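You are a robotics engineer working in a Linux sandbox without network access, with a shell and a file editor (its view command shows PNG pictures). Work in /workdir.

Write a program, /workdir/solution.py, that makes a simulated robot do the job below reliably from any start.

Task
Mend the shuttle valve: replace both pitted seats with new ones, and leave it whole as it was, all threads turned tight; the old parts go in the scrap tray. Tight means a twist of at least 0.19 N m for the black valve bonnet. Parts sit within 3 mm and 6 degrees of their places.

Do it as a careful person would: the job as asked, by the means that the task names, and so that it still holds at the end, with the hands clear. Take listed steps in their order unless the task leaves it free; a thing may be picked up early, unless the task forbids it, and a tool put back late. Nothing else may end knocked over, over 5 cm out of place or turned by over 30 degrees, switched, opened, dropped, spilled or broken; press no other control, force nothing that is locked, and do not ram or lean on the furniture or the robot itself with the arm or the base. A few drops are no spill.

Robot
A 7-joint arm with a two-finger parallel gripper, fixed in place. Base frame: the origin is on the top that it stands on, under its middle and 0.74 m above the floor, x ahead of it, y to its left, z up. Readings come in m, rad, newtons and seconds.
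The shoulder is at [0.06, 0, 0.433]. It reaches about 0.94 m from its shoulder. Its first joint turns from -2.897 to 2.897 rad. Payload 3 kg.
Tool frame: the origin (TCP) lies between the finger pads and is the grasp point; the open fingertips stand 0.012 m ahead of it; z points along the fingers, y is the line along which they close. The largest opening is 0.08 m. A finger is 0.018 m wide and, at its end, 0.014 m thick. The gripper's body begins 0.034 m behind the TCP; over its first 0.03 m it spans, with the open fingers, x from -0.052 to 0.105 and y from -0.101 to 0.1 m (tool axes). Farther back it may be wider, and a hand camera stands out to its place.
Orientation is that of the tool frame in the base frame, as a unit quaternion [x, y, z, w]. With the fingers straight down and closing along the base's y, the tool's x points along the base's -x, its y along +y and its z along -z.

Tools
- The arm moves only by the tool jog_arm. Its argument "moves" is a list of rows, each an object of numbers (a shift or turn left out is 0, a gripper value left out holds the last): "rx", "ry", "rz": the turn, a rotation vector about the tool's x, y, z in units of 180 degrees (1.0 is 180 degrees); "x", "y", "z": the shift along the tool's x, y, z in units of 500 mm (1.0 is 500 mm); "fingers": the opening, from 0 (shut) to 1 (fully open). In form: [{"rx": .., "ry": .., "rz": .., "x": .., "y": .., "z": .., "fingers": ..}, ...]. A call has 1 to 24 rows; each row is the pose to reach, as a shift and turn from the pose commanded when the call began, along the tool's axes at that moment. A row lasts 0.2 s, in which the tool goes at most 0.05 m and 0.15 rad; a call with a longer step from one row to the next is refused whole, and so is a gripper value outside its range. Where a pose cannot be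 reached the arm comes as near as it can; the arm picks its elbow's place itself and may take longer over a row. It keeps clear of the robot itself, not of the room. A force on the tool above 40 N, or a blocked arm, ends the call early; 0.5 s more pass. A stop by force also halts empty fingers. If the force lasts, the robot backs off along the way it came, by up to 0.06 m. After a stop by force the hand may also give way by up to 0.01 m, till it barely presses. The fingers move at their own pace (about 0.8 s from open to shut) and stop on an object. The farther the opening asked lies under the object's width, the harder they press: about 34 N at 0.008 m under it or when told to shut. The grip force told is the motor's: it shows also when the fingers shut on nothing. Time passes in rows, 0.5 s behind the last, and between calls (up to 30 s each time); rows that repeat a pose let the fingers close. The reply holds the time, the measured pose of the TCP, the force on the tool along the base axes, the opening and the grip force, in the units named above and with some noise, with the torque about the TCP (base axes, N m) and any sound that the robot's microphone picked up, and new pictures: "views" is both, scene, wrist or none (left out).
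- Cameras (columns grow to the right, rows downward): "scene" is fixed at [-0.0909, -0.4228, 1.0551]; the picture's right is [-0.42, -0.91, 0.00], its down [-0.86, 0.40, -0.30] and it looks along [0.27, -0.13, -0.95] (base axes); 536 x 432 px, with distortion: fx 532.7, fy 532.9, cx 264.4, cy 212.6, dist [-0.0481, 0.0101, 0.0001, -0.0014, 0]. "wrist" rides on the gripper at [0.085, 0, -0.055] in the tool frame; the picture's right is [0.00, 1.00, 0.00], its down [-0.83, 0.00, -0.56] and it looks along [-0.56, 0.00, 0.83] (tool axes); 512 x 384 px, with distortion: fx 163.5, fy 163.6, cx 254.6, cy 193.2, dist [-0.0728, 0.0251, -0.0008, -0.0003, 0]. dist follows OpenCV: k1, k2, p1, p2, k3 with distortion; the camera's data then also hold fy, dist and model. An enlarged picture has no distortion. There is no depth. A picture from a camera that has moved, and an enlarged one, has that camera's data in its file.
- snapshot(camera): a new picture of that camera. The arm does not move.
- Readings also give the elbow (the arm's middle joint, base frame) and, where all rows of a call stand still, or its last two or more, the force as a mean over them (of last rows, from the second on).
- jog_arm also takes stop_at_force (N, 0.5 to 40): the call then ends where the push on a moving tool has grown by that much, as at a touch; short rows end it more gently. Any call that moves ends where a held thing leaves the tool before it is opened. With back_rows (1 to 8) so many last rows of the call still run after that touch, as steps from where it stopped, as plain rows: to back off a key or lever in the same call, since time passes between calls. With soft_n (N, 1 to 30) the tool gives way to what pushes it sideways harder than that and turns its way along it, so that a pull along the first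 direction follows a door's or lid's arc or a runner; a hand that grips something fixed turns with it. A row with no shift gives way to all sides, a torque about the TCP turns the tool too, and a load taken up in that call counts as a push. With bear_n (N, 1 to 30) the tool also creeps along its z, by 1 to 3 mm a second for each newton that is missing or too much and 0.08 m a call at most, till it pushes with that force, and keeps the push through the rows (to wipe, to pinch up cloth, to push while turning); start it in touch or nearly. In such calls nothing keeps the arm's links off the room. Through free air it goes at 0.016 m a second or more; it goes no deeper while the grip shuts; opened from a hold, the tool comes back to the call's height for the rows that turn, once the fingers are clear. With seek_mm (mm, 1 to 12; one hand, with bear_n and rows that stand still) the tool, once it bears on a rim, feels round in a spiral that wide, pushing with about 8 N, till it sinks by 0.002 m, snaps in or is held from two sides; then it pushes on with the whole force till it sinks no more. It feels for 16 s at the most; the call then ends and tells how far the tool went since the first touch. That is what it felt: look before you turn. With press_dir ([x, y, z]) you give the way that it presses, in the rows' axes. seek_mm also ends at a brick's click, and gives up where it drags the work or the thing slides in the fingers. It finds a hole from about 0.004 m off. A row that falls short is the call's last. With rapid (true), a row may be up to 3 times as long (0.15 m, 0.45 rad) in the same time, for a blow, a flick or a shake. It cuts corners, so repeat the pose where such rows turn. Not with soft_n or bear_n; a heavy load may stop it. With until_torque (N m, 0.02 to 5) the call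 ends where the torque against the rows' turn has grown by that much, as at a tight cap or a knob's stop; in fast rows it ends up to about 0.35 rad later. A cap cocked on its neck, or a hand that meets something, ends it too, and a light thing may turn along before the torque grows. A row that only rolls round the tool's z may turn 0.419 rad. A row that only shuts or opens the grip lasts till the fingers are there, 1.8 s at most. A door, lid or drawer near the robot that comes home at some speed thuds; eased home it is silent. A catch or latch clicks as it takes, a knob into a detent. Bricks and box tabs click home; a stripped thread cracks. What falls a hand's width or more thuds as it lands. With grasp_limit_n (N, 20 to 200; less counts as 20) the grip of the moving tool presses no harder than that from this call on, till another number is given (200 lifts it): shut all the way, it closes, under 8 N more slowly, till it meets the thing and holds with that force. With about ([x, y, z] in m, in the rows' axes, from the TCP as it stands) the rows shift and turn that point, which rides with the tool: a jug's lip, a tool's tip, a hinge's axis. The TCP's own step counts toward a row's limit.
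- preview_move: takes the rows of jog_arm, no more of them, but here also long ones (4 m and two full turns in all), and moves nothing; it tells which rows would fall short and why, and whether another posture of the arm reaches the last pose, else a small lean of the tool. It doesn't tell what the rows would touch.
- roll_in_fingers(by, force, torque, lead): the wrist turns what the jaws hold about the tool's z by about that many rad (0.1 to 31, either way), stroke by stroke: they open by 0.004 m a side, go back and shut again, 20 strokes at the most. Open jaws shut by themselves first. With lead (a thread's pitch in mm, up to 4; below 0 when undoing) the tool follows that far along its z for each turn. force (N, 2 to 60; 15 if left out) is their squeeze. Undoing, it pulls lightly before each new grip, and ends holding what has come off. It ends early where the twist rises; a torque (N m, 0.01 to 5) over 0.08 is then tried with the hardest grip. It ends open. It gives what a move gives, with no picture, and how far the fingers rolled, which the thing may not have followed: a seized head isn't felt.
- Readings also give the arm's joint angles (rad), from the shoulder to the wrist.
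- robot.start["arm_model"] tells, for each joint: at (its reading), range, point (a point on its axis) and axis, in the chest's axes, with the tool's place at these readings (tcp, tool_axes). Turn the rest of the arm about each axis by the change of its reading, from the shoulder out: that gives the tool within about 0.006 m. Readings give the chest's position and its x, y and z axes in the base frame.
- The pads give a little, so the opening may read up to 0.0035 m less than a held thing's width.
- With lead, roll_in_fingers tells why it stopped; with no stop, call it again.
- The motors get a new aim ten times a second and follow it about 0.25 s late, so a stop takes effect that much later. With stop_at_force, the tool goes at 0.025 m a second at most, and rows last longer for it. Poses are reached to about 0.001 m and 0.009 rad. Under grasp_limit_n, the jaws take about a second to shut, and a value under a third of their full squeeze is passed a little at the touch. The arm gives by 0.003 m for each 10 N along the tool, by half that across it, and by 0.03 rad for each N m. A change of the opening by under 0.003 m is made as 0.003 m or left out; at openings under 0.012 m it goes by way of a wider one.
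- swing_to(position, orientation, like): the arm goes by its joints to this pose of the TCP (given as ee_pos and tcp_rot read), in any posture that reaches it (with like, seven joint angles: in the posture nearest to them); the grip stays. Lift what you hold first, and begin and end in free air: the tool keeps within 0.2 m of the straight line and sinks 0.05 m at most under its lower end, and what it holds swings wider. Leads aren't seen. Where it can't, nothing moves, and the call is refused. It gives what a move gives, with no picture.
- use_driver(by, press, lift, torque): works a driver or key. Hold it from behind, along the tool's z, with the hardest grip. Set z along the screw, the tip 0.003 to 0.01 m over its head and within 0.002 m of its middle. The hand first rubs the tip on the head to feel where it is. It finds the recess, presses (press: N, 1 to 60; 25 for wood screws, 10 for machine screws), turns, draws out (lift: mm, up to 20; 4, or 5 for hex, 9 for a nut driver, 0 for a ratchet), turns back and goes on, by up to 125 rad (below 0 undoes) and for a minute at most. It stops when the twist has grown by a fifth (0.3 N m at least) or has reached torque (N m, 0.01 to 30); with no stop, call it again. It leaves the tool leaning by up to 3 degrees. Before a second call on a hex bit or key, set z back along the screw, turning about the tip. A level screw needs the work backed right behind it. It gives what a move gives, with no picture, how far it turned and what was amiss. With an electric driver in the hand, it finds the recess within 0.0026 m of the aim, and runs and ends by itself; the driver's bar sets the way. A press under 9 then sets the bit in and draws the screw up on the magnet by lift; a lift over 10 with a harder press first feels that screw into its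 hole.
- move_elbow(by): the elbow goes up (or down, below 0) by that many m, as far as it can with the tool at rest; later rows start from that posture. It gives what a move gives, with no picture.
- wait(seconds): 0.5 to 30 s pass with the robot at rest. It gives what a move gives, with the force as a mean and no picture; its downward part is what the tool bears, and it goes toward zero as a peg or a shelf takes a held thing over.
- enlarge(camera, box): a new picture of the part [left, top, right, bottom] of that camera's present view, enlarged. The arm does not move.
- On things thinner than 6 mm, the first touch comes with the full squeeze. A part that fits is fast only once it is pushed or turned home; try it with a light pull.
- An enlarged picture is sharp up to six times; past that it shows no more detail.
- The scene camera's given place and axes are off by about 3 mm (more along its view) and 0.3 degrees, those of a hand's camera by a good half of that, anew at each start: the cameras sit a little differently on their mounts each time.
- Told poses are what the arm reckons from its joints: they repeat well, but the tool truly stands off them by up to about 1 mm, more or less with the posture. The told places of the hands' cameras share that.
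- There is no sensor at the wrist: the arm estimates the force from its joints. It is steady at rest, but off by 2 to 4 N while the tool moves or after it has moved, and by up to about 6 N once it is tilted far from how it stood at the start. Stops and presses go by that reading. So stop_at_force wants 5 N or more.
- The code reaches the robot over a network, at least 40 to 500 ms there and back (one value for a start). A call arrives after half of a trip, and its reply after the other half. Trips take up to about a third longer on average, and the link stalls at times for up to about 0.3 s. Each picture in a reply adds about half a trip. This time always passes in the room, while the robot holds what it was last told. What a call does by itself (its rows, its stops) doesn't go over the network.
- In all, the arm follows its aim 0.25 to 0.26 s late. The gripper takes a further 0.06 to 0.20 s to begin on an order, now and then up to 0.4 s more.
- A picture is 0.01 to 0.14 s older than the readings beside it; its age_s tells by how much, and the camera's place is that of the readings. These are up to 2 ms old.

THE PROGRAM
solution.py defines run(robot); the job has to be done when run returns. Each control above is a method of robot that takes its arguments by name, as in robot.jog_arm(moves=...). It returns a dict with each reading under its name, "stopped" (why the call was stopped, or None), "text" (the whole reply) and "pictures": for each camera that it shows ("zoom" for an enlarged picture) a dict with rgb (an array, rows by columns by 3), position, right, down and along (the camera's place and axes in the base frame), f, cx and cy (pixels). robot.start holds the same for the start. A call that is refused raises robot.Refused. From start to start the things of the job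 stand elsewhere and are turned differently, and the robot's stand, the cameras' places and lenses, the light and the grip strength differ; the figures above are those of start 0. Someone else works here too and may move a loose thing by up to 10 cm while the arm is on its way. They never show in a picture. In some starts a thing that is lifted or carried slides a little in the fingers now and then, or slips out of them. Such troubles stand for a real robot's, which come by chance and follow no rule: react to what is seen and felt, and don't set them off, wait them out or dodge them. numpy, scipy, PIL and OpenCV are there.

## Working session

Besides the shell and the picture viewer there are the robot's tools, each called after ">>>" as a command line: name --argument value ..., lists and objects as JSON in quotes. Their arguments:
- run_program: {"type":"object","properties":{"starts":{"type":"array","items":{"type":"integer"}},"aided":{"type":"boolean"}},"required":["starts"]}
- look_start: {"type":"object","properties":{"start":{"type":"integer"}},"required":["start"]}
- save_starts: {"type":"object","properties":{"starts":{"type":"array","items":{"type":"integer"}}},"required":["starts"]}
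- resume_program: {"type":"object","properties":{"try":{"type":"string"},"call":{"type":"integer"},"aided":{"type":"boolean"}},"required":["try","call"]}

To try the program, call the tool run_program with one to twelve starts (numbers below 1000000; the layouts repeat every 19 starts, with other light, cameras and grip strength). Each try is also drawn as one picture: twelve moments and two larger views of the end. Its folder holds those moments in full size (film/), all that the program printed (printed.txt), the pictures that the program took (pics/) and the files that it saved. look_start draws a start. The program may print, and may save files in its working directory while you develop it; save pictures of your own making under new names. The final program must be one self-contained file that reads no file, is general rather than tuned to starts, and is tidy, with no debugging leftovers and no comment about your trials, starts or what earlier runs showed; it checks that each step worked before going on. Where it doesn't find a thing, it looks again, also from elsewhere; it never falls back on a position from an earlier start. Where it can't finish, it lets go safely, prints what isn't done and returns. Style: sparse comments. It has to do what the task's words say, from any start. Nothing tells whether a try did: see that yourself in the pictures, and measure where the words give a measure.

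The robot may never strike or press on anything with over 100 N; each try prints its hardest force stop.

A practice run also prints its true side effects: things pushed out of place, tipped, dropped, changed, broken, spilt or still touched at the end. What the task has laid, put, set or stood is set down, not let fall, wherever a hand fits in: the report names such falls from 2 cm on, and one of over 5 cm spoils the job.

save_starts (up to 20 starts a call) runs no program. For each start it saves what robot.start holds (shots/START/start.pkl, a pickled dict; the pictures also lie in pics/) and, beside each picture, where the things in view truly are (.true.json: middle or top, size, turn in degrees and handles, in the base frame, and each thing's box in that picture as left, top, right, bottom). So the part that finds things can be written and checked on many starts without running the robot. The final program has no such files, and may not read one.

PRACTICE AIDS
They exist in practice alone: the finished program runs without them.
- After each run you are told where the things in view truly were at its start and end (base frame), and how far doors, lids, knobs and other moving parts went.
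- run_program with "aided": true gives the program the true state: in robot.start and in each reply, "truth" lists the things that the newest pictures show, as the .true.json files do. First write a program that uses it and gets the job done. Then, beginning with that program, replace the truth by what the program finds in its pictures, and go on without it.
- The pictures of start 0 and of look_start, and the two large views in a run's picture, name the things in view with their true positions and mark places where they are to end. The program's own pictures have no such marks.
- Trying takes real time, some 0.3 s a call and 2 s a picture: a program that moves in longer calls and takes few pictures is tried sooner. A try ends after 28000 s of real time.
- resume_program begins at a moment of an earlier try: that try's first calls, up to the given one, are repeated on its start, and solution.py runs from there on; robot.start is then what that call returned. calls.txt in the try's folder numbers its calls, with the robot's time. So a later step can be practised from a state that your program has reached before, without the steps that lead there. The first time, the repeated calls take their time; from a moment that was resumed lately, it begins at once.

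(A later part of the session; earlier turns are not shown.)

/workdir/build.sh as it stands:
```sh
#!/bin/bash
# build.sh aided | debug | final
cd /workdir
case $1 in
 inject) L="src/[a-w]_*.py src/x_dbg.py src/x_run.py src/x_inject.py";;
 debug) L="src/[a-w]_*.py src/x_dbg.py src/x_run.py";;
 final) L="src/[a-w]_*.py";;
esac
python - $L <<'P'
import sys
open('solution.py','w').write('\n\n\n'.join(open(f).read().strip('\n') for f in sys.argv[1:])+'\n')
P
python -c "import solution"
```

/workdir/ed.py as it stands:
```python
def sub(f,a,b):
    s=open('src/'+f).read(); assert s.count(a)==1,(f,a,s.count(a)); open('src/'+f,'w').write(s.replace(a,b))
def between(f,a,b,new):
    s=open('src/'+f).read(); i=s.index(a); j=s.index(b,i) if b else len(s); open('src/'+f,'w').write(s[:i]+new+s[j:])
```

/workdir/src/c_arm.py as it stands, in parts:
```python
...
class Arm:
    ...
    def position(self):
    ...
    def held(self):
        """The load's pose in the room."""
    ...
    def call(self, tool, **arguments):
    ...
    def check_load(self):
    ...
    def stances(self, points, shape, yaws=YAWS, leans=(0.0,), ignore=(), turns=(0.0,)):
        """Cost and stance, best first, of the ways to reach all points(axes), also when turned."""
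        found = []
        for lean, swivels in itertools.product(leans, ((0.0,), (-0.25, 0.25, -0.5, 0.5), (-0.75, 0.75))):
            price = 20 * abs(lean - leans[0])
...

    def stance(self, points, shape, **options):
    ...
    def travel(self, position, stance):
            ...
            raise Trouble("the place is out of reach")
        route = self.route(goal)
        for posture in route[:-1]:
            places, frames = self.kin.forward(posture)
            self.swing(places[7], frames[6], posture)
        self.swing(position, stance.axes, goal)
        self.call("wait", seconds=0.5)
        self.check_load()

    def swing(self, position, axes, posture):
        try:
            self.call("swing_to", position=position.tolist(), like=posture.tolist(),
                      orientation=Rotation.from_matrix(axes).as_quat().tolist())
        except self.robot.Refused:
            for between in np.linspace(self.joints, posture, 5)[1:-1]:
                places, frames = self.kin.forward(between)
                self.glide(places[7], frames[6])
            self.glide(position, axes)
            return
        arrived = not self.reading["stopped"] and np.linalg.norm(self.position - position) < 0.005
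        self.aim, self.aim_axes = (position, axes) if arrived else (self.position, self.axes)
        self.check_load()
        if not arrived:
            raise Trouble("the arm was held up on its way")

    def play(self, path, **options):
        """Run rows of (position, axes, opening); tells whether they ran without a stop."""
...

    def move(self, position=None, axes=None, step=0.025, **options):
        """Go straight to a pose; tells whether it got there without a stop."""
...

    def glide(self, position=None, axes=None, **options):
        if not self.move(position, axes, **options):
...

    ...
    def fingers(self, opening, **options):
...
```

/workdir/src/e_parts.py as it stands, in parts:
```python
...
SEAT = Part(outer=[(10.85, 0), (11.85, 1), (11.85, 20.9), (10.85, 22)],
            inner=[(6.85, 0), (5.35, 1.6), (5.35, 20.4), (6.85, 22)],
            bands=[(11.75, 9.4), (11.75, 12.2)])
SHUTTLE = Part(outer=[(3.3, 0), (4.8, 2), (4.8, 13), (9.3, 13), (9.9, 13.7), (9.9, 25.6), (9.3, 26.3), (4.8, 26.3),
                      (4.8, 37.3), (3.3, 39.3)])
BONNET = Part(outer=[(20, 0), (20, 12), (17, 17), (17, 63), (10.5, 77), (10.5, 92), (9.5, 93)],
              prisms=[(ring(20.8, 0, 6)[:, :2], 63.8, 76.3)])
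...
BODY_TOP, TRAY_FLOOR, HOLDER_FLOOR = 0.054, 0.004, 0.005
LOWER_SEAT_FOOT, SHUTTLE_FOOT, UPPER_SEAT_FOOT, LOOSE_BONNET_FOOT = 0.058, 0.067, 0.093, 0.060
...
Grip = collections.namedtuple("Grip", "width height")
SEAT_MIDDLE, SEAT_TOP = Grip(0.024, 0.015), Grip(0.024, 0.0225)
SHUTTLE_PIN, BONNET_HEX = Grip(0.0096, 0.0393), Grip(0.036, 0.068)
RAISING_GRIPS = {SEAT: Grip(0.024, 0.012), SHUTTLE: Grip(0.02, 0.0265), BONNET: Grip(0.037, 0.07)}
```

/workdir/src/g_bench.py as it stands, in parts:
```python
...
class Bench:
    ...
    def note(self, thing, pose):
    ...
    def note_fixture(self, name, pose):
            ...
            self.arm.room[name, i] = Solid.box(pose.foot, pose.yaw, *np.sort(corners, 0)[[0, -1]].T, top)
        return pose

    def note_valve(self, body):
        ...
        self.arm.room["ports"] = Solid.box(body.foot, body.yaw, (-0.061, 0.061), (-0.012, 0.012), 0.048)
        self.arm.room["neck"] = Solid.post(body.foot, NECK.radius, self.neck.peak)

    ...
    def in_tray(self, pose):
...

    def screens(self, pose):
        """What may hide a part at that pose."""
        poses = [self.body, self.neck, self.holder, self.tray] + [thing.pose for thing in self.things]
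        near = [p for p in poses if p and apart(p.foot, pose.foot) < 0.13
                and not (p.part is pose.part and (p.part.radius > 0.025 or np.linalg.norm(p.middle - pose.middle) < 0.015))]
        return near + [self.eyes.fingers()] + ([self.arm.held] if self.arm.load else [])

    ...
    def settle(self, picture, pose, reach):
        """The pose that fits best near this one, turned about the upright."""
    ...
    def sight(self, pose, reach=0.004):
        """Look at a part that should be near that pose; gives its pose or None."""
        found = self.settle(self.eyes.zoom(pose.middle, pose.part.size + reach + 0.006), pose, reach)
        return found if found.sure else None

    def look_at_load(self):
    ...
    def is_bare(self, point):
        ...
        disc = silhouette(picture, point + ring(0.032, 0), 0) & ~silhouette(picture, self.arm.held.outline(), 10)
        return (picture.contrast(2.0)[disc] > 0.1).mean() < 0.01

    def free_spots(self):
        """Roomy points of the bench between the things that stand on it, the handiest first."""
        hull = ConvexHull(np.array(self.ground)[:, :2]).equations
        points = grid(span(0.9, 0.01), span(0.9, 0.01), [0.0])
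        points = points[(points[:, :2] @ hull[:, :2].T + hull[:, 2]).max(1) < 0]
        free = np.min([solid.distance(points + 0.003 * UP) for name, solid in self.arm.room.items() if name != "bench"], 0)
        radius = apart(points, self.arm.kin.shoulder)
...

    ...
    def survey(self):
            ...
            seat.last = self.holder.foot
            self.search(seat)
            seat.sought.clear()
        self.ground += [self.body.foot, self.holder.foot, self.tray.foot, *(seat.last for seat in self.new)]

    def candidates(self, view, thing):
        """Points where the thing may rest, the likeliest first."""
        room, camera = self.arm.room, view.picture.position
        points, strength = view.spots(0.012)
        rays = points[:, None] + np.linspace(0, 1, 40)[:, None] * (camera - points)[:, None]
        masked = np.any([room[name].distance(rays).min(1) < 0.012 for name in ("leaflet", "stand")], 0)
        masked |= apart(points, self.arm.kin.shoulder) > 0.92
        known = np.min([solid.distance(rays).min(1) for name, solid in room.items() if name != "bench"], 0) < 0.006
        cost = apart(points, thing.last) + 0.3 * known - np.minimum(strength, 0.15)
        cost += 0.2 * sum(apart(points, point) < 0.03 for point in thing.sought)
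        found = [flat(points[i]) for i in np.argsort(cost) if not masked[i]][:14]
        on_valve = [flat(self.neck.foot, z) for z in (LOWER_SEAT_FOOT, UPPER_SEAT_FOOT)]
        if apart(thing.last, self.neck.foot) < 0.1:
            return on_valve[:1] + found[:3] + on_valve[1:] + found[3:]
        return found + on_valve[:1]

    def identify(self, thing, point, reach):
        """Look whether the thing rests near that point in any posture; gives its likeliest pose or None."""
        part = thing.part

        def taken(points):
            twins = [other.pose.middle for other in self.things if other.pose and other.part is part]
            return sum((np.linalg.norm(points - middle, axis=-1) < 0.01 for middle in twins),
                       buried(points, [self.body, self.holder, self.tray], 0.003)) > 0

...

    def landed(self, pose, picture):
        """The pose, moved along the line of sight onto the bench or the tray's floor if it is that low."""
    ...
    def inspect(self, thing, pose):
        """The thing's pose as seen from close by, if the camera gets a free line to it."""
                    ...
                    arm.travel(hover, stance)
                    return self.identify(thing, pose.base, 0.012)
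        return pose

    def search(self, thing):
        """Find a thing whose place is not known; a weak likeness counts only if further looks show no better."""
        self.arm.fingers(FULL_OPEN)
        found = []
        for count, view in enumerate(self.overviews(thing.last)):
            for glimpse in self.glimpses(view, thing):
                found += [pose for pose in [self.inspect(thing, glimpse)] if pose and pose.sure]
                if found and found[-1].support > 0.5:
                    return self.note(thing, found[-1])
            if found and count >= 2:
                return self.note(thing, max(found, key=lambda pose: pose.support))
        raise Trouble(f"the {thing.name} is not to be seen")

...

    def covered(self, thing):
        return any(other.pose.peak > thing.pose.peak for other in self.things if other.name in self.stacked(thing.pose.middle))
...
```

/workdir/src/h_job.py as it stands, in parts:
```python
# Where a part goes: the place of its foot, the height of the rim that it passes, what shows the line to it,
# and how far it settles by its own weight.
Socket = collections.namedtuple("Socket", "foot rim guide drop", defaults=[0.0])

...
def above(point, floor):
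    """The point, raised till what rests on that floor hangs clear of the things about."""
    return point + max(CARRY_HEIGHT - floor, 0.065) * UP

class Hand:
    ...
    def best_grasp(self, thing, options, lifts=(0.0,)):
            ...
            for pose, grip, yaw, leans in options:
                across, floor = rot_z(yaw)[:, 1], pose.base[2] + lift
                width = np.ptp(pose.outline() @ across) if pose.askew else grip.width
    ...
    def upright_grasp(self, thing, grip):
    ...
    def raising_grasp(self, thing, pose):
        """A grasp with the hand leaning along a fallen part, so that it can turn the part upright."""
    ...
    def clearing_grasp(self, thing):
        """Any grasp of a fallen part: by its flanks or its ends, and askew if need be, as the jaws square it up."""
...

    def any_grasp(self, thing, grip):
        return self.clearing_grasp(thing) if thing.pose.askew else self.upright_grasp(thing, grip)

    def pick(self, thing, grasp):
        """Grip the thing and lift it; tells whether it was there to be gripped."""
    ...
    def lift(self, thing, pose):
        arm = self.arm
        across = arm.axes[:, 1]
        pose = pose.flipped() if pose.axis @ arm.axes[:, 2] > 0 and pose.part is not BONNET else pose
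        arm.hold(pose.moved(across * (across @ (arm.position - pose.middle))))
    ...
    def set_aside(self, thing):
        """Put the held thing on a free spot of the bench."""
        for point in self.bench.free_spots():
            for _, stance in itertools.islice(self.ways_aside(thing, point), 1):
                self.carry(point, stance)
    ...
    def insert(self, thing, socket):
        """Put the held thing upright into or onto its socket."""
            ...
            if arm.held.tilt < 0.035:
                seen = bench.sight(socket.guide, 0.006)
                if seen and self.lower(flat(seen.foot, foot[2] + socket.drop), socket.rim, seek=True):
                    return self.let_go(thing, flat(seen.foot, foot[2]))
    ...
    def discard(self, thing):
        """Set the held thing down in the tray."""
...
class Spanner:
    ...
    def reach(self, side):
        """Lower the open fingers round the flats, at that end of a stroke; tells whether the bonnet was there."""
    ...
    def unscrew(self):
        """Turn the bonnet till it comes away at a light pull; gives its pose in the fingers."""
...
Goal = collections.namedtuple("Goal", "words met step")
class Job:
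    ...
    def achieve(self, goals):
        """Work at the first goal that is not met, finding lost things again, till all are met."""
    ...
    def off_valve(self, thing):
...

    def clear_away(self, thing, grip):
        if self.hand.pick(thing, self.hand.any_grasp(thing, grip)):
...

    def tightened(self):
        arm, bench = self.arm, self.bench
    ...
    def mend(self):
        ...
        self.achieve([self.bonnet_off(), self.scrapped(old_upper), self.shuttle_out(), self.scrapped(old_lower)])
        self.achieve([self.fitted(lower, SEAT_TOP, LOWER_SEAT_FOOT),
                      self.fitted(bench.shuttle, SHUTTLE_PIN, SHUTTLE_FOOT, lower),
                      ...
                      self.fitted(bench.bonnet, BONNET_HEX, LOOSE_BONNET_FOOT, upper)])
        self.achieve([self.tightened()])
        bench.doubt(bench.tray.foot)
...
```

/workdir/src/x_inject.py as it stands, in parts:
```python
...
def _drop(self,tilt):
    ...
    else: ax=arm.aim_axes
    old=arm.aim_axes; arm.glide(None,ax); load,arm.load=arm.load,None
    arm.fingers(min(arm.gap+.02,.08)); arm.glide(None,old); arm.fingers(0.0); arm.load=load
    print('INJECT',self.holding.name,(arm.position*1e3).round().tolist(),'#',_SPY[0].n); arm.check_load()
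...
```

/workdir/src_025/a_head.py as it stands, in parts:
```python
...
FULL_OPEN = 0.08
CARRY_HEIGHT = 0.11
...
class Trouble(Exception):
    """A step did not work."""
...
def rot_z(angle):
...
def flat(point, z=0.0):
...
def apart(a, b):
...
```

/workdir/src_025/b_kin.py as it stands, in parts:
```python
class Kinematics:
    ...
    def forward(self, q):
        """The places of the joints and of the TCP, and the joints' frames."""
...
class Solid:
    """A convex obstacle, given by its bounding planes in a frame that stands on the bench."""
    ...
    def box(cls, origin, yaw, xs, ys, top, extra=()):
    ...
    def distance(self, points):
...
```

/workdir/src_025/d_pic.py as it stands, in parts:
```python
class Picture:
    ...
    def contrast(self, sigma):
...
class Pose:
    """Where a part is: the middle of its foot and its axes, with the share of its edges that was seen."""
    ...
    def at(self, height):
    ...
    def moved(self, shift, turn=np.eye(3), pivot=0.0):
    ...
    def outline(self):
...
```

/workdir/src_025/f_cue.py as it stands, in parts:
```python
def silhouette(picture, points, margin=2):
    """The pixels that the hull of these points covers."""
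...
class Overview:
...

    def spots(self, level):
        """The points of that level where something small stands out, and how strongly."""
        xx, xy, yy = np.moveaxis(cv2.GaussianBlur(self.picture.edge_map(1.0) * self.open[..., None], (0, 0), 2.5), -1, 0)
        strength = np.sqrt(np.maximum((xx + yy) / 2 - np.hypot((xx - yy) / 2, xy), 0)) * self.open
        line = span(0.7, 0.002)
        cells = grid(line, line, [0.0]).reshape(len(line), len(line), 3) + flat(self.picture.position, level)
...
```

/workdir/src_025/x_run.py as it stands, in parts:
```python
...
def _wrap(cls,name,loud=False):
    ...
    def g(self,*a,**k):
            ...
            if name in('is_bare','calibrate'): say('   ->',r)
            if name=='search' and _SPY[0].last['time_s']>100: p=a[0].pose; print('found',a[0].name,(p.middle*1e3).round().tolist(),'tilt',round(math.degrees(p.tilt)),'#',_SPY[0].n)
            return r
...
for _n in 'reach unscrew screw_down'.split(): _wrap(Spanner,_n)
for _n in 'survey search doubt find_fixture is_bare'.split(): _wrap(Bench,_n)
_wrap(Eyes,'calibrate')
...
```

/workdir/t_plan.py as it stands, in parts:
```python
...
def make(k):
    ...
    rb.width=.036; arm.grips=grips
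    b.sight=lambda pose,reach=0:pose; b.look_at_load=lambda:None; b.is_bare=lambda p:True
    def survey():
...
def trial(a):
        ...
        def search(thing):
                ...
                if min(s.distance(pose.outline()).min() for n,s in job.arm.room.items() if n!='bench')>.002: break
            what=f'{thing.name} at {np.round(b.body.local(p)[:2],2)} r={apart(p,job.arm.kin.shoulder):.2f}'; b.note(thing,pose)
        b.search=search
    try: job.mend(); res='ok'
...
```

View /workdir/v/a.png

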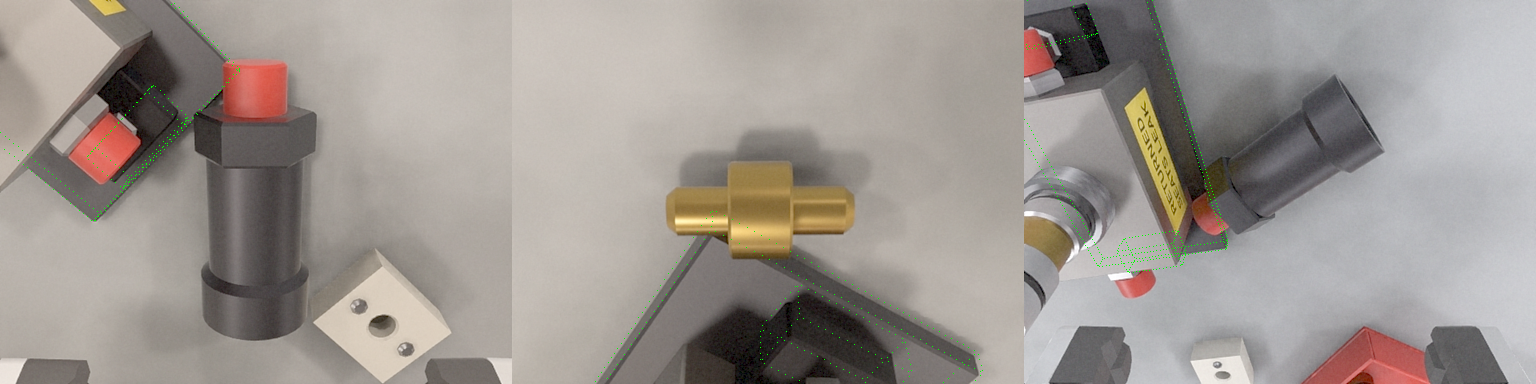

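```bash
cd /workdir; export OMP_NUM_THREADS=1 OPENBLAS_NUM_THREADS=1; python - <<'E'
from ed import *
# arm
between('c_arm.py','        route = self.route(goal)\n        for posture in route[:-1]:','        arrived = not','''        route = self.route(goal)
        for _ in range(16):
            posture, *route = route
            if not route:
                self.swing(position, stance.axes, goal)
                self.call("wait", seconds=0.5)
                return self.check_load()
            places, frames = self.kin.forward(posture)
            self.swing(places[7], frames[6], posture)
            if np.abs(self.joints - posture).max() > 0.25:
                route = self.route(goal)
        raise Trouble("the arm does not find its way")

    def swing(self, position, axes, posture):
        """Go by the joints; where that is refused, lead the hand along the same way."""
        try:
            self.call("swing_to", position=position.tolist(), like=posture.tolist(),
                      orientation=Rotation.from_matrix(axes).as_quat().tolist())
        except self.robot.Refused:
            count = 3 + int(np.abs(posture - self.joints) @ (25, 25, 15, 15, 9, 9, 9))
            places, frames = self.kin.forward(np.linspace(self.joints, posture, count)[1:-1])
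            if not self.follow([*zip(places[7], frames[6]), (position, axes)]):
                raise Trouble("the hand has met something") from None
            return
''')
between('c_arm.py','    def move(self,','    def glide(','''    def follow(self, poses, **options):
        path = [(*pose, self.opening) for pose in poses]
        return all(self.play(path[i:i + 24], **options) for i in range(0, len(path), 24))

    def move(self, position, axes=None, step=0.025, **options):
        """Go straight to a pose; tells whether it got there without a stop."""
        shift = position - self.aim
        spin = Rotation.from_matrix((self.aim_axes if axes is None else axes) @ self.aim_axes.T).as_rotvec()
        count = math.ceil(max(np.linalg.norm(shift) / step, np.linalg.norm(spin) / 0.14) - 1e-6)
        return self.follow([(self.aim + s * shift, Rotation.from_rotvec(s * spin).as_matrix() @ self.aim_axes)
                            for s in np.linspace(0, 1, count + 1)[1:]], **options)

''')
sub('c_arm.py','def glide(self, position=None, axes=None','def glide(self, position, axes=None')
sub('x_inject.py','arm.glide(None,ax)','arm.glide(arm.aim,ax)'); sub('x_inject.py','arm.glide(None,old)','arm.glide(arm.aim,old)')
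# cue
sub('f_cue.py','''    def spots(self, level):
        """The points of that level where something small stands out, and how strongly."""
        xx, xy, yy = np.moveaxis(cv2.GaussianBlur(self.picture.edge_map(1.0) * self.open[..., None], (0, 0), 2.5), -1, 0)
        strength = np.sqrt(np.maximum((xx + yy) / 2 - np.hypot((xx - yy) / 2, xy), 0)) * self.open
''','''    def spots(self, level, mask):
        """The points of that level where something small stands out within the mask, and how strongly."""
        edge_map = self.picture.edge_map(1.0) * (mask & self.open)[..., None]
        xx, xy, yy = np.moveaxis(cv2.GaussianBlur(edge_map, (0, 0), 2.5), -1, 0)
        strength = np.sqrt(np.maximum((xx + yy) / 2 - np.hypot((xx - yy) / 2, xy), 0)) * self.open
''')
# bench
sub('g_bench.py','''        self.arm.room["neck"] =''','''        self.arm.room["clamps"] = Solid.box(body.foot, body.yaw, (-0.068, 0.068), (-0.019, 0.019), 0.022)
        self.arm.room["neck"] =''')
sub('g_bench.py','''    def screens(self, pose):
        """What may hide a part at that pose."""
        poses = [self.body, self.neck, self.holder, self.tray] + [thing.pose for thing in self.things]
        near = [p for p in poses if p and apart(p.foot, pose.foot) < 0.13
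''','''    def on_bench(self, pose):
        return pose.base[2] < 0.02 and not self.in_tray(pose) and apart(pose.middle, self.holder.foot) > 0.01

    def poses(self):
        return list(filter(None, [self.body, self.neck, self.holder, self.tray, *(thing.pose for thing in self.things)]))

    def screens(self, pose):
        """What may hide a part at that pose."""
        near = [p for p in self.poses() if apart(p.foot, pose.foot) < 0.13
''')
sub('g_bench.py','''        found = self.settle(self.eyes.zoom(pose.middle, pose.part.size + reach + 0.006), pose, reach)
        return found if found.sure else None
''','''        picture = self.eyes.zoom(pose.middle, pose.part.size + reach + 0.006)
        found = self.settle(picture, pose, reach)
        return None if not found.sure else self.landed(found, picture) if found.lying else found
''')
sub('g_bench.py','''        return (picture.contrast(2.0)[disc] > 0.1).mean() < 0.01''','''        return (picture.contrast(2.0)[disc] > 0.1).sum() <= 0.01 * disc.sum()''')
between('g_bench.py','    def candidates(','    def identify(','''    def candidates(self, view, thing):
        """Points where the thing may rest, the likeliest first."""
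        known = np.any([silhouette(view.picture, pose.outline()) for pose in self.poses()], 0)
        ranked = []
        for mask, price in ((~known, 0.0), (known, 0.25)):
            points, strength = view.spots(0.012, mask)
            rays = np.linspace(points, view.picture.position, 40)
            free = np.all([self.arm.room[name].distance(rays).min(0) > 0.008 for name in ("leaflet", "stand")], 0)
            free &= apart(points, self.arm.kin.shoulder) < 0.92
            cost = price + apart(points, thing.last) - np.minimum(strength, 0.15)
            cost += 0.2 * sum(apart(points, point) < 0.03 for point in thing.sought)
            ranked += zip(cost[free], points[free])
        found = [flat(point) for _, point in sorted(ranked, key=lambda item: item[0])[:14]]
        on_valve = [flat(self.neck.foot, z) for z in (LOWER_SEAT_FOOT, UPPER_SEAT_FOOT)]
        if apart(thing.last, self.neck.foot) < 0.1:
            return found[:2] + on_valve + [flat(thing.last)] + found[2:]
        return found[:3] + [flat(thing.last)] + found[3:] + on_valve[:1]

''')
sub('g_bench.py','''            twins = [other.pose.middle for other in self.things if other.pose and other.part is part]
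''','''            twins = [other.pose.middle for other in self.things if other.pose and other.part is part and other is not thing]
''')
sub('g_bench.py','''        arm = self.arm
        thing.sought.append(pose.middle)
        for height''','''        arm = self.arm
        for height''')
sub('g_bench.py','''                    return self.identify(thing, pose.base, 0.012)
''','''                    seen = self.identify(thing, pose.base, 0.012)
                    return seen if seen and seen.sure else None
''')
sub('g_bench.py','''                found += [pose for pose in [self.inspect(thing, glimpse)] if pose and pose.sure]
''','''                thing.sought.append(glimpse.middle)
                found += filter(None, [self.inspect(thing, glimpse)])
''')
sub('g_bench.py','''        self.arm.fingers(FULL_OPEN)
        found = []
''','''        found = []
''')
between('g_bench.py','    def covered(',None,'''    def lids(self, thing):
        """The loose things that rest on this one."""
        return [other for other in self.things if other.pose and other.pose.base[2] > thing.pose.base[2] + 0.005
                and apart(other.pose.middle, thing.pose.middle) < 0.018]

    def review(self):
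        """Find the things that are lost, and look again at those in doubt as soon as they show."""
        while True:
            lost = [thing for thing in self.things if not thing.pose]
            due = lost or [thing for thing in self.things if thing in self.doubted and not self.hidden(thing)]
            if not due:
                return
            self.arm.fingers(FULL_OPEN)
            self.doubted.discard(due[0])
            self.note(due[0], self.search(due[0]) if lost else self.inspect(due[0], due[0].pose))
''')
s=open('src/g_bench.py').read()
s=s.replace("return self.note(thing, found[-1])","return found[-1]").replace("return self.note(thing, max(found, key=lambda pose: pose.support))","return max(found, key=lambda pose: pose.support)")
s=s.replace("            self.search(seat)\n","            self.note(seat, self.search(seat))\n")
s=s.replace('''    def lids(self, thing):
        """The loose things that rest on this one."""
        return [other for other in self.things if other.pose and other.pose.base[2] > thing.pose.base[2] + 0.005
                and apart(other.pose.middle, thing.pose.middle) < 0.018]
''','''    def lids(self, thing):
        """The loose things that rest on this one or enclose it."""
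        return [other for other in self.things if other.pose.peak > thing.pose.peak
                and apart(other.pose.middle, thing.pose.middle) < 0.016]
''').replace("not self.hidden(thing)","not self.lids(thing)")
open('src/g_bench.py','w').write(s)
sub('x_run.py',"p=a[0].pose; print('found'","p=r; print('found'")
sub('x_run.py',"'survey search doubt find_fixture is_bare'","'survey search inspect doubt find_fixture is_bare'")
# job
sub('h_job.py','max(CARRY_HEIGHT - floor, 0.065)','max(CARRY_HEIGHT - floor, 0.09)')
sub('h_job.py','''across, floor = rot_z(yaw)[:, 1], pose.base[2] + lift''','''across, floor = rot_z(yaw)[:, 1], max(pose.base[2], 0) + lift''')
sub('h_job.py','''# Where a part goes: the place of its foot, the height of the rim that it passes, what shows the line to it,
# and how far it settles by its own weight.
Socket = collections.namedtuple("Socket", "foot rim guide drop", defaults=[0.0])''','''# Where a part goes: the place of its foot, the height of the rim that it passes, the poses that show the line
# to it, and how far it settles by its own weight.
Socket = collections.namedtuple("Socket", "foot rim guides drop", defaults=[0.0])''')
sub('h_job.py','''                seen = bench.sight(socket.guide, 0.006)
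''','''                seen = next(filter(None, (bench.sight(guide, 0.006) for guide in socket.guides)), None)
''')
sub('h_job.py','''        for point in self.bench.free_spots():
''','''        for point in self.bench.free_spots(thing.last):
''')
sub('g_bench.py','''    def free_spots(self):
        """Roomy points of the bench between the things that stand on it, the handiest first."""''','''    def free_spots(self, shunned):
        """Roomy points of the bench between the things that stand on it, the handiest first."""''')
sub('g_bench.py','''        points = points[(points[:, :2] @ hull[:, :2].T + hull[:, 2]).max(1) < 0]
''','''        points = points[((points[:, :2] @ hull[:, :2].T + hull[:, 2]).max(1) < 0) & (apart(points, shunned) > 0.05)]
''')
sub('h_job.py','''    def any_grasp(self, thing, grip):
        return self.clearing_grasp(thing) if thing.pose.askew else self.upright_grasp(thing, grip)
''','''    def any_grasp(self, thing, for_neck=False):
        if thing.pose.askew:
            return self.clearing_grasp(thing)
        in_neck = apart(thing.pose.middle, self.bench.neck.foot) < 0.006 and thing.pose.foot[2] < self.bench.neck.peak
        return self.upright_grasp(thing, SEAT_TOP if thing.part is SEAT and (in_neck or for_neck) else GRIPS[thing.part])
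''')
sub('e_parts.py','''SEAT_MIDDLE, SEAT_TOP = Grip(0.024, 0.015), Grip(0.024, 0.0225)
SHUTTLE_PIN, BONNET_HEX = Grip(0.0096, 0.0393), Grip(0.036, 0.068)
''','''SEAT_TOP, BONNET_HEX = Grip(0.024, 0.0225), Grip(0.036, 0.068)
GRIPS = {SEAT: Grip(0.024, 0.015), SHUTTLE: Grip(0.0096, 0.0393), BONNET: BONNET_HEX}
''')
between('h_job.py','    def clear_away(','    def tightened(','''    def take(self, thing, grasp):
        """Pick the thing up, or first move what is in the way; tells whether the thing is held."""
        bench = self.bench
        others = bench.lids(thing)
        if not grasp and not others:
            others = [other for other in bench.things if other is not thing and bench.on_bench(other.pose)
                      and apart(other.pose.middle, thing.pose.middle) < 0.05 + other.pose.peak]
        if not others:
            return self.hand.pick(thing, grasp)
        other = max(others, key=lambda other: other.pose.peak)
        if self.hand.pick(other, self.hand.any_grasp(other)):
            self.hand.set_aside(other)
        return False

    def bonnet_off(self):
        bench, hand, bonnet = self.bench, self.hand, self.bench.bonnet

        def step():
            if apart(bonnet.pose.middle, bench.neck.foot) > 0.015 or bonnet.pose.askew:
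                if self.take(bonnet, hand.any_grasp(bonnet)):
                    hand.set_aside(bonnet)
            elif self.spanner.reach(-1):
                bench.note_valve(bench.body.moved(flat(bonnet.pose.foot - bench.body.foot)))
                hand.lift(bonnet, self.spanner.unscrew())
                hand.set_aside(bonnet)

        return Goal("taking the bonnet off", lambda: self.off_valve(bonnet), step)

    def shuttle_out(self):
        hand, shuttle, holder = self.hand, self.bench.shuttle, self.bench.holder

        def step():
            askew = shuttle.pose.askew
            if not self.take(shuttle, hand.any_grasp(shuttle)):
                return
            if askew:
                hand.set_aside(shuttle)
            else:
                hand.insert(shuttle, Socket(holder.at(HOLDER_FLOOR), holder.peak, [holder]))

        return Goal("taking the shuttle out", lambda: self.off_valve(shuttle), step)

    def scrapped(self, seat):
        def step():
            if self.take(seat, self.hand.any_grasp(seat)):
                self.hand.discard(seat)

        return Goal(f"putting the {seat.name} in the tray", lambda: self.bench.in_tray(seat.pose), step)

    def fitted(self, thing, z, under=None):
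        hand, neck = self.hand, self.bench.neck

        def step():
            raising = thing.pose.askew and hand.raising_grasp(thing, thing.pose)
            direct = not thing.pose.askew or (raising and thing.part is not SEAT and thing.pose.base[2] < BODY_TOP)
            if not self.take(thing, raising or hand.any_grasp(thing, for_neck=not under)):
                return
            base = under.pose if under else neck
            if not direct:
                hand.set_aside(thing)
            elif thing.part is BONNET:
                hand.insert(thing, Socket(flat(neck.foot, z), base.peak, [neck, base], drop=0.002))
            else:
                hand.insert(thing, Socket(flat(neck.foot, z), base.peak, [base]))

        return Goal(f"fitting the {thing.name}", lambda: self.on_valve(thing, z), step)

''')
between('h_job.py','        self.achieve([self.fitted(lower','        self.achieve([self.tightened','''        self.achieve([self.fitted(lower, LOWER_SEAT_FOOT), self.fitted(bench.shuttle, SHUTTLE_FOOT, lower),
                      self.fitted(upper, UPPER_SEAT_FOOT, bench.shuttle), self.fitted(bench.bonnet, LOOSE_BONNET_FOOT, upper)])
''')
s=open('t_plan.py').read()
s=s.replace("b.note(thing,pose)\n        b.search","return pose\n        b.search").replace("b.is_bare=lambda p:True","b.is_bare=lambda p:True; b.identify=lambda th,p,r:Pose(th.part,th.pose.foot,th.pose.axes,.9)")
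open('t_plan.py','w').write(s)
E
python t_plan.py; python t_plan.py 7 10
```

```text
19 of 19 max time 15
17 20407 ok shuttle at [-0.21 -0.19] r=0.49 211 17 ['fitting the shuttle: there is no free place for the shuttle']
57 of 57 max time 17
```

```bash
cd /workdir; export OMP_NUM_THREADS=1 OPENBLAS_NUM_THREADS=1; python - <<'E'
from ed import *
sub('g_bench.py','''                    return seen if seen and seen.sure else None
        return pose
''','''                    return seen if seen and seen.sure else None
        return pose if pose.sure else None
''')
E
./build.sh inject; rm -rf runs/01[0-9]_*/pics runs/00*/pics
```

```text
(no output)
```

>>> run_program --starts '[32,40,42,46,49]' --aided true

```text
start 32: the program ran to its end; ended at 839 s after 481 calls; force stops 0; side effects: none; picture: runs/028_start32/film.png
truly, at the start (base frame, m): new seat middle [0.323, -0.552, 0.011], turned 151.0 degrees; new seat middle [0.323, -0.366, 0.011], turned 147.0 degrees; black valve bonnet middle [0.152, -0.286, 0.099], turned 135.0 degrees; red bonnet cap middle [0.152, -0.286, 0.139], turned 135.0 degrees; scrap tray top [0.4, -0.725, 0.004], turned 159.0 degrees
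truly, at the end (base frame, m): black valve bonnet middle [0.152, -0.286, 0.099], turned 73.0 degrees; red bonnet cap middle [0.152, -0.286, 0.139], turned 73.0 degrees; pitted seat middle [0.388, -0.722, 0.015], turned 75.0 degrees; pitted seat middle [0.388, -0.69, 0.016], turned -112.0 degrees; scrap tray top [0.4, -0.725, 0.004], turned 159.0 degrees; scrap tray middle [0.4, -0.725, 0.014], turned 159.0 degrees; shuttle valve leaflet middle [0.0, -0.58, 0.133], turned 154.0 degrees
INJECT old upper seat [151.0, -285.0, 197.0] # 104
!! discard old upper seat a part slipped out of the fingers # 104
found old upper seat [280.0, -183.0, 12.0] tilt 90 # 114
!! pick old lower seat the arm cannot follow # 188
INJECT bonnet [341.0, -471.0, 178.0] # 326
!! insert bonnet a part slipped out of the fingers # 326
found bonnet [369.0, -510.0, 19.0] tilt 91 # 356
The valve is mended.

start 40: the program ran to its end; ended at 815 s after 447 calls; force stops 0; side effects: none; picture: runs/028_start40/film.png
truly, at the start (base frame, m): new seat middle [0.631, 0.073, 0.011], turned 37.0 degrees; new seat middle [0.427, 0.103, 0.011], turned 108.0 degrees; black valve bonnet middle [0.64, 0.195, 0.099], turned 0.0 degrees; red bonnet cap middle [0.64, 0.195, 0.139], turned 0.0 degrees
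truly, at the end (base frame, m): black valve bonnet middle [0.64, 0.195, 0.099], turned -150.0 degrees; red bonnet cap middle [0.64, 0.195, 0.139], turned -150.0 degrees; pitted seat middle [0.156, 0.278, 0.015], turned 172.0 degrees; pitted seat middle [0.174, 0.31, 0.015], turned 104.0 degrees; scrap tray top [0.156, 0.278, 0.004], turned -118.0 degrees; scrap tray middle [0.156, 0.278, 0.014], turned -118.0 degrees
INJECT shuttle [508.0, 187.0, 162.0] # 198
!! insert shuttle a part slipped out of the fingers # 198
found shuttle [511.0, 205.0, 10.0] tilt 90 # 207
INJECT bonnet [596.0, 144.0, 202.0] # 301
!! insert bonnet a part slipped out of the fingers # 301
found bonnet [563.0, 98.0, 20.0] tilt 90 # 321
The valve is mended.

start 42: the program ran to its end; ended at 827 s after 577 calls; force stops 0; side effects: none; picture: runs/028_start42/film.png
truly, at the start (base frame, m): new seat middle [0.59, 0.411, 0.011], turned -178.0 degrees; new seat middle [0.435, 0.241, 0.011], turned 9.0 degrees; black valve bonnet middle [0.31, 0.255, 0.099], turned 180.0 degrees; red bonnet cap middle [0.31, 0.255, 0.139], turned 180.0 degrees; scrap tray top [0.862, 0.18, 0.004], turned -15.0 degrees; shuttle valve leaflet middle [0.453, -0.015, 0.133], turned 169.0 degrees
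truly, at the end (base frame, m): new seat middle [0.59, 0.411, 0.011], turned -178.0 degrees; brass shuttle middle [0.49, 0.265, 0.025], turned -153.0 degrees; new seat middle [0.311, 0.255, 0.069], turned -3.0 degrees; black valve bonnet middle [0.65, 0.189, 0.044], turned 40.0 degrees; red bonnet cap middle [0.65, 0.189, 0.085], turned 40.0 degrees; pitted seat middle [0.832, 0.158, 0.015], turned -123.0 degrees; pitted seat middle [0.814, 0.191, 0.015], turned 35.0 degrees; scrap tray top [0.862, 0.18, 0.004], turned -15.0 degrees; shuttle valve leaflet middle [0.453, -0.015, 0.133], turned 169.0 degrees
!! pick shuttle a part slipped out of the fingers # 191
found shuttle [493.0, 265.0, 20.0] tilt 0 # 232
found shuttle [490.0, 268.0, 20.0] tilt 0 # 271
found shuttle [490.0, 268.0, 20.0] tilt 0 # 332
found shuttle [490.0, 268.0, 20.0] tilt 0 # 372
found shuttle [490.0, 268.0, 20.0] tilt 0 # 410
found shuttle [493.0, 266.0, 20.0] tilt 0 # 473
found shuttle [490.0, 268.0, 20.0] tilt 0 # 509
found shuttle [490.0, 268.0, 20.0] tilt 0 # 568
!! pick shuttle the hand cannot get at the shuttle # 568
!! pick shuttle the hand cannot get at the shuttle # 572
!! pick shuttle the hand cannot get at the shuttle # 576
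Not done, from fitting the shuttle on: the hand cannot get at the shuttle.

start 46: the program ran to its end; ended at 1468 s after 956 calls; force stops 0; side effects: none; picture: runs/028_start46/film.png
truly, at the start (base frame, m): new seat middle [0.689, 0.447, 0.011], turned 85.0 degrees; new seat middle [0.433, 0.234, 0.011], turned 147.0 degrees; black valve bonnet middle [0.31, 0.255, 0.099], turned 180.0 degrees; red bonnet cap middle [0.31, 0.255, 0.139], turned 180.0 degrees; scrap tray top [0.764, 0.176, 0.004], turned -174.0 degrees
truly, at the end (base frame, m): new seat middle [0.689, 0.447, 0.011], turned 85.0 degrees; brass shuttle middle [0.49, 0.265, 0.025], turned 100.0 degrees; new seat middle [0.31, 0.255, 0.069], turned 66.0 degrees; black valve bonnet middle [0.312, 0.025, 0.019], turned -3.0 degrees; red bonnet cap middle [0.312, 0.066, 0.018], turned -3.0 degrees; pitted seat middle [0.737, 0.187, 0.015], turned 176.0 degrees; pitted seat middle [0.742, 0.145, 0.015], turned 145.0 degrees; scrap tray top [0.764, 0.176, 0.004], turned -174.0 degrees; shuttle valve leaflet middle [0.509, -0.138, 0.133], turned 174.0 degrees
INJECT new lower seat [390.0, 241.0, 146.0] # 173
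!! insert new lower seat a part slipped out of the fingers # 173
found new lower seat [511.0, 153.0, 12.0] tilt 90 # 182
found shuttle [491.0, 267.0, 20.0] tilt 0 # 224
INJECT bonnet [417.0, 105.0, 178.0] # 241
!! set_aside bonnet a part slipped out of the fingers # 241
found bonnet [313.0, 27.0, 19.0] tilt 92 # 251
found shuttle [491.0, 267.0, 20.0] tilt 0 # 434
found shuttle [493.0, 266.0, 20.0] tilt 0 # 535
found shuttle [491.0, 267.0, 20.0] tilt 0 # 597
found shuttle [490.0, 268.0, 20.0] tilt 0 # 707
found shuttle [493.0, 266.0, 20.0] tilt 0 # 772
found shuttle [490.0, 267.0, 20.0] tilt 0 # 887
found shuttle [490.0, 267.0, 20.0] tilt 0 # 947
!! pick shuttle the hand cannot get at the shuttle # 947
!! pick shuttle the hand cannot get at the shuttle # 951
!! pick shuttle the hand cannot get at the shuttle # 955
Not done, from fitting the shuttle on: the hand cannot get at the shuttle.

start 49: the program ran to its end; ended at 2294 s after 1073 calls; force stops 0; side effects: none; picture: runs/028_start49/film.png
truly, at the start (base frame, m): new seat middle [0.222, 0.702, 0.011], turned -95.0 degrees; new seat middle [0.252, 0.52, 0.011], turned -175.0 degrees; black valve bonnet middle [0.145, 0.31, 0.099], turned -90.0 degrees; red bonnet cap middle [0.145, 0.31, 0.139], turned -90.0 degrees; scrap tray top [0.014, 0.585, 0.004], turned 177.0 degrees; shuttle valve leaflet middle [0.406, 0.563, 0.133], turned -94.0 degrees
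truly, at the end (base frame, m): black valve bonnet middle [0.15, 0.311, 0.106], turned 55.0 degrees; red bonnet cap middle [0.156, 0.312, 0.147], turned 55.0 degrees; pitted seat middle [-0.009, 0.587, 0.015], turned -143.0 degrees; pitted seat middle [0.038, 0.584, 0.015], turned -178.0 degrees; scrap tray top [0.014, 0.585, 0.004], turned 177.0 degrees; scrap tray middle [0.014, 0.585, 0.014], turned 177.0 degrees; shuttle valve leaflet middle [0.406, 0.563, 0.133], turned -94.0 degrees
INJECT old upper seat [90.0, 407.0, 172.0] # 101
!! discard old upper seat a part slipped out of the fingers # 101
found old upper seat [58.0, 433.0, 11.0] tilt 0 # 111
INJECT bonnet [145.0, 310.0, 219.0] # 325
!! insert bonnet a part slipped out of the fingers # 325
found bonnet [-51.0, 339.0, 19.0] tilt 91 # 335
!! search bonnet the bonnet is not to be seen # 602
!! search bonnet the bonnet is not to be seen # 834
!! search bonnet the bonnet is not to be seen # 1066
Not done, from fitting the bonnet on: the bonnet is not to be seen.
```

```bash
cd /workdir && ls && wc -l src/*.py && cat build.sh && cat tr.sh
```

```text
build.sh
cal.pkl
col.pkl
dev.py
ed.py
f2.py
fits.py
layouts.pkl
layouts.py
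mont.py
moves.py
pics
runs
shots
solution.py
src
src_021
src_025
src_ctx2
st.py
start0
survey.pkl
t1.py
t_cal.py
t_cal2.py
t_col.py
t_col2.py
t_glob.py
t_leaf.py
t_neg.py
t_pad.py
t_plan.py
t_prof.py
t_prof2.py
t_reg.py
t_tray.py
t_vis.py
t_why.py
tools.py
tr.sh
trace.txt
v
x1.py
xlib.py
   80 src/a_head.py
   99 src/b_kin.py
  257 src/c_arm.py
  263 src/d_pic.py
   28 src/e_parts.py
   99 src/f_cue.py
   84 src/f_eye.py
  297 src/g_bench.py
  484 src/h_job.py
   58 src/x_aided.py
   66 src/x_collect.py
   24 src/x_dbg.py
   31 src/x_inject.py
   17 src/x_probe.py
   33 src/x_run.py
 1920 total
#!/bin/bash
# build.sh aided | debug | final
cd /workdir
case $1 in
 inject) L="src/[a-w]_*.py src/x_dbg.py src/x_run.py src/x_inject.py";;
 debug) L="src/[a-w]_*.py src/x_dbg.py src/x_run.py";;
 final) L="src/[a-w]_*.py";;
esac
python - $L <<'P'
import sys
open('solution.py','w').write('\n\n\n'.join(open(f).read().strip('\n') for f in sys.argv[1:])+'\n')
P
python -c "import solution"
#!/bin/bash
# tr.sh RUN [first call] [last call]
awk -v a=${2:-0} -v b=${3:-99999} '{ if ($1 ~ /^#[0-9]+$/) n=substr($1,2)+0; if (n>=a && n<=b) print }' runs/$1*/trace.txt | { [ -n "$Q" ] && cat || sed -E 's/ q \[[^]]*\]//'; } | sed -E 's/\[.(zoom|pictures|true|truth|stops so).*$//; s/, /,/g; s/ Mz [-0-9.]+//; s/ t [0-9.]+ / /; s/^ +/ /' | cut -c1-${W:-150}
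```

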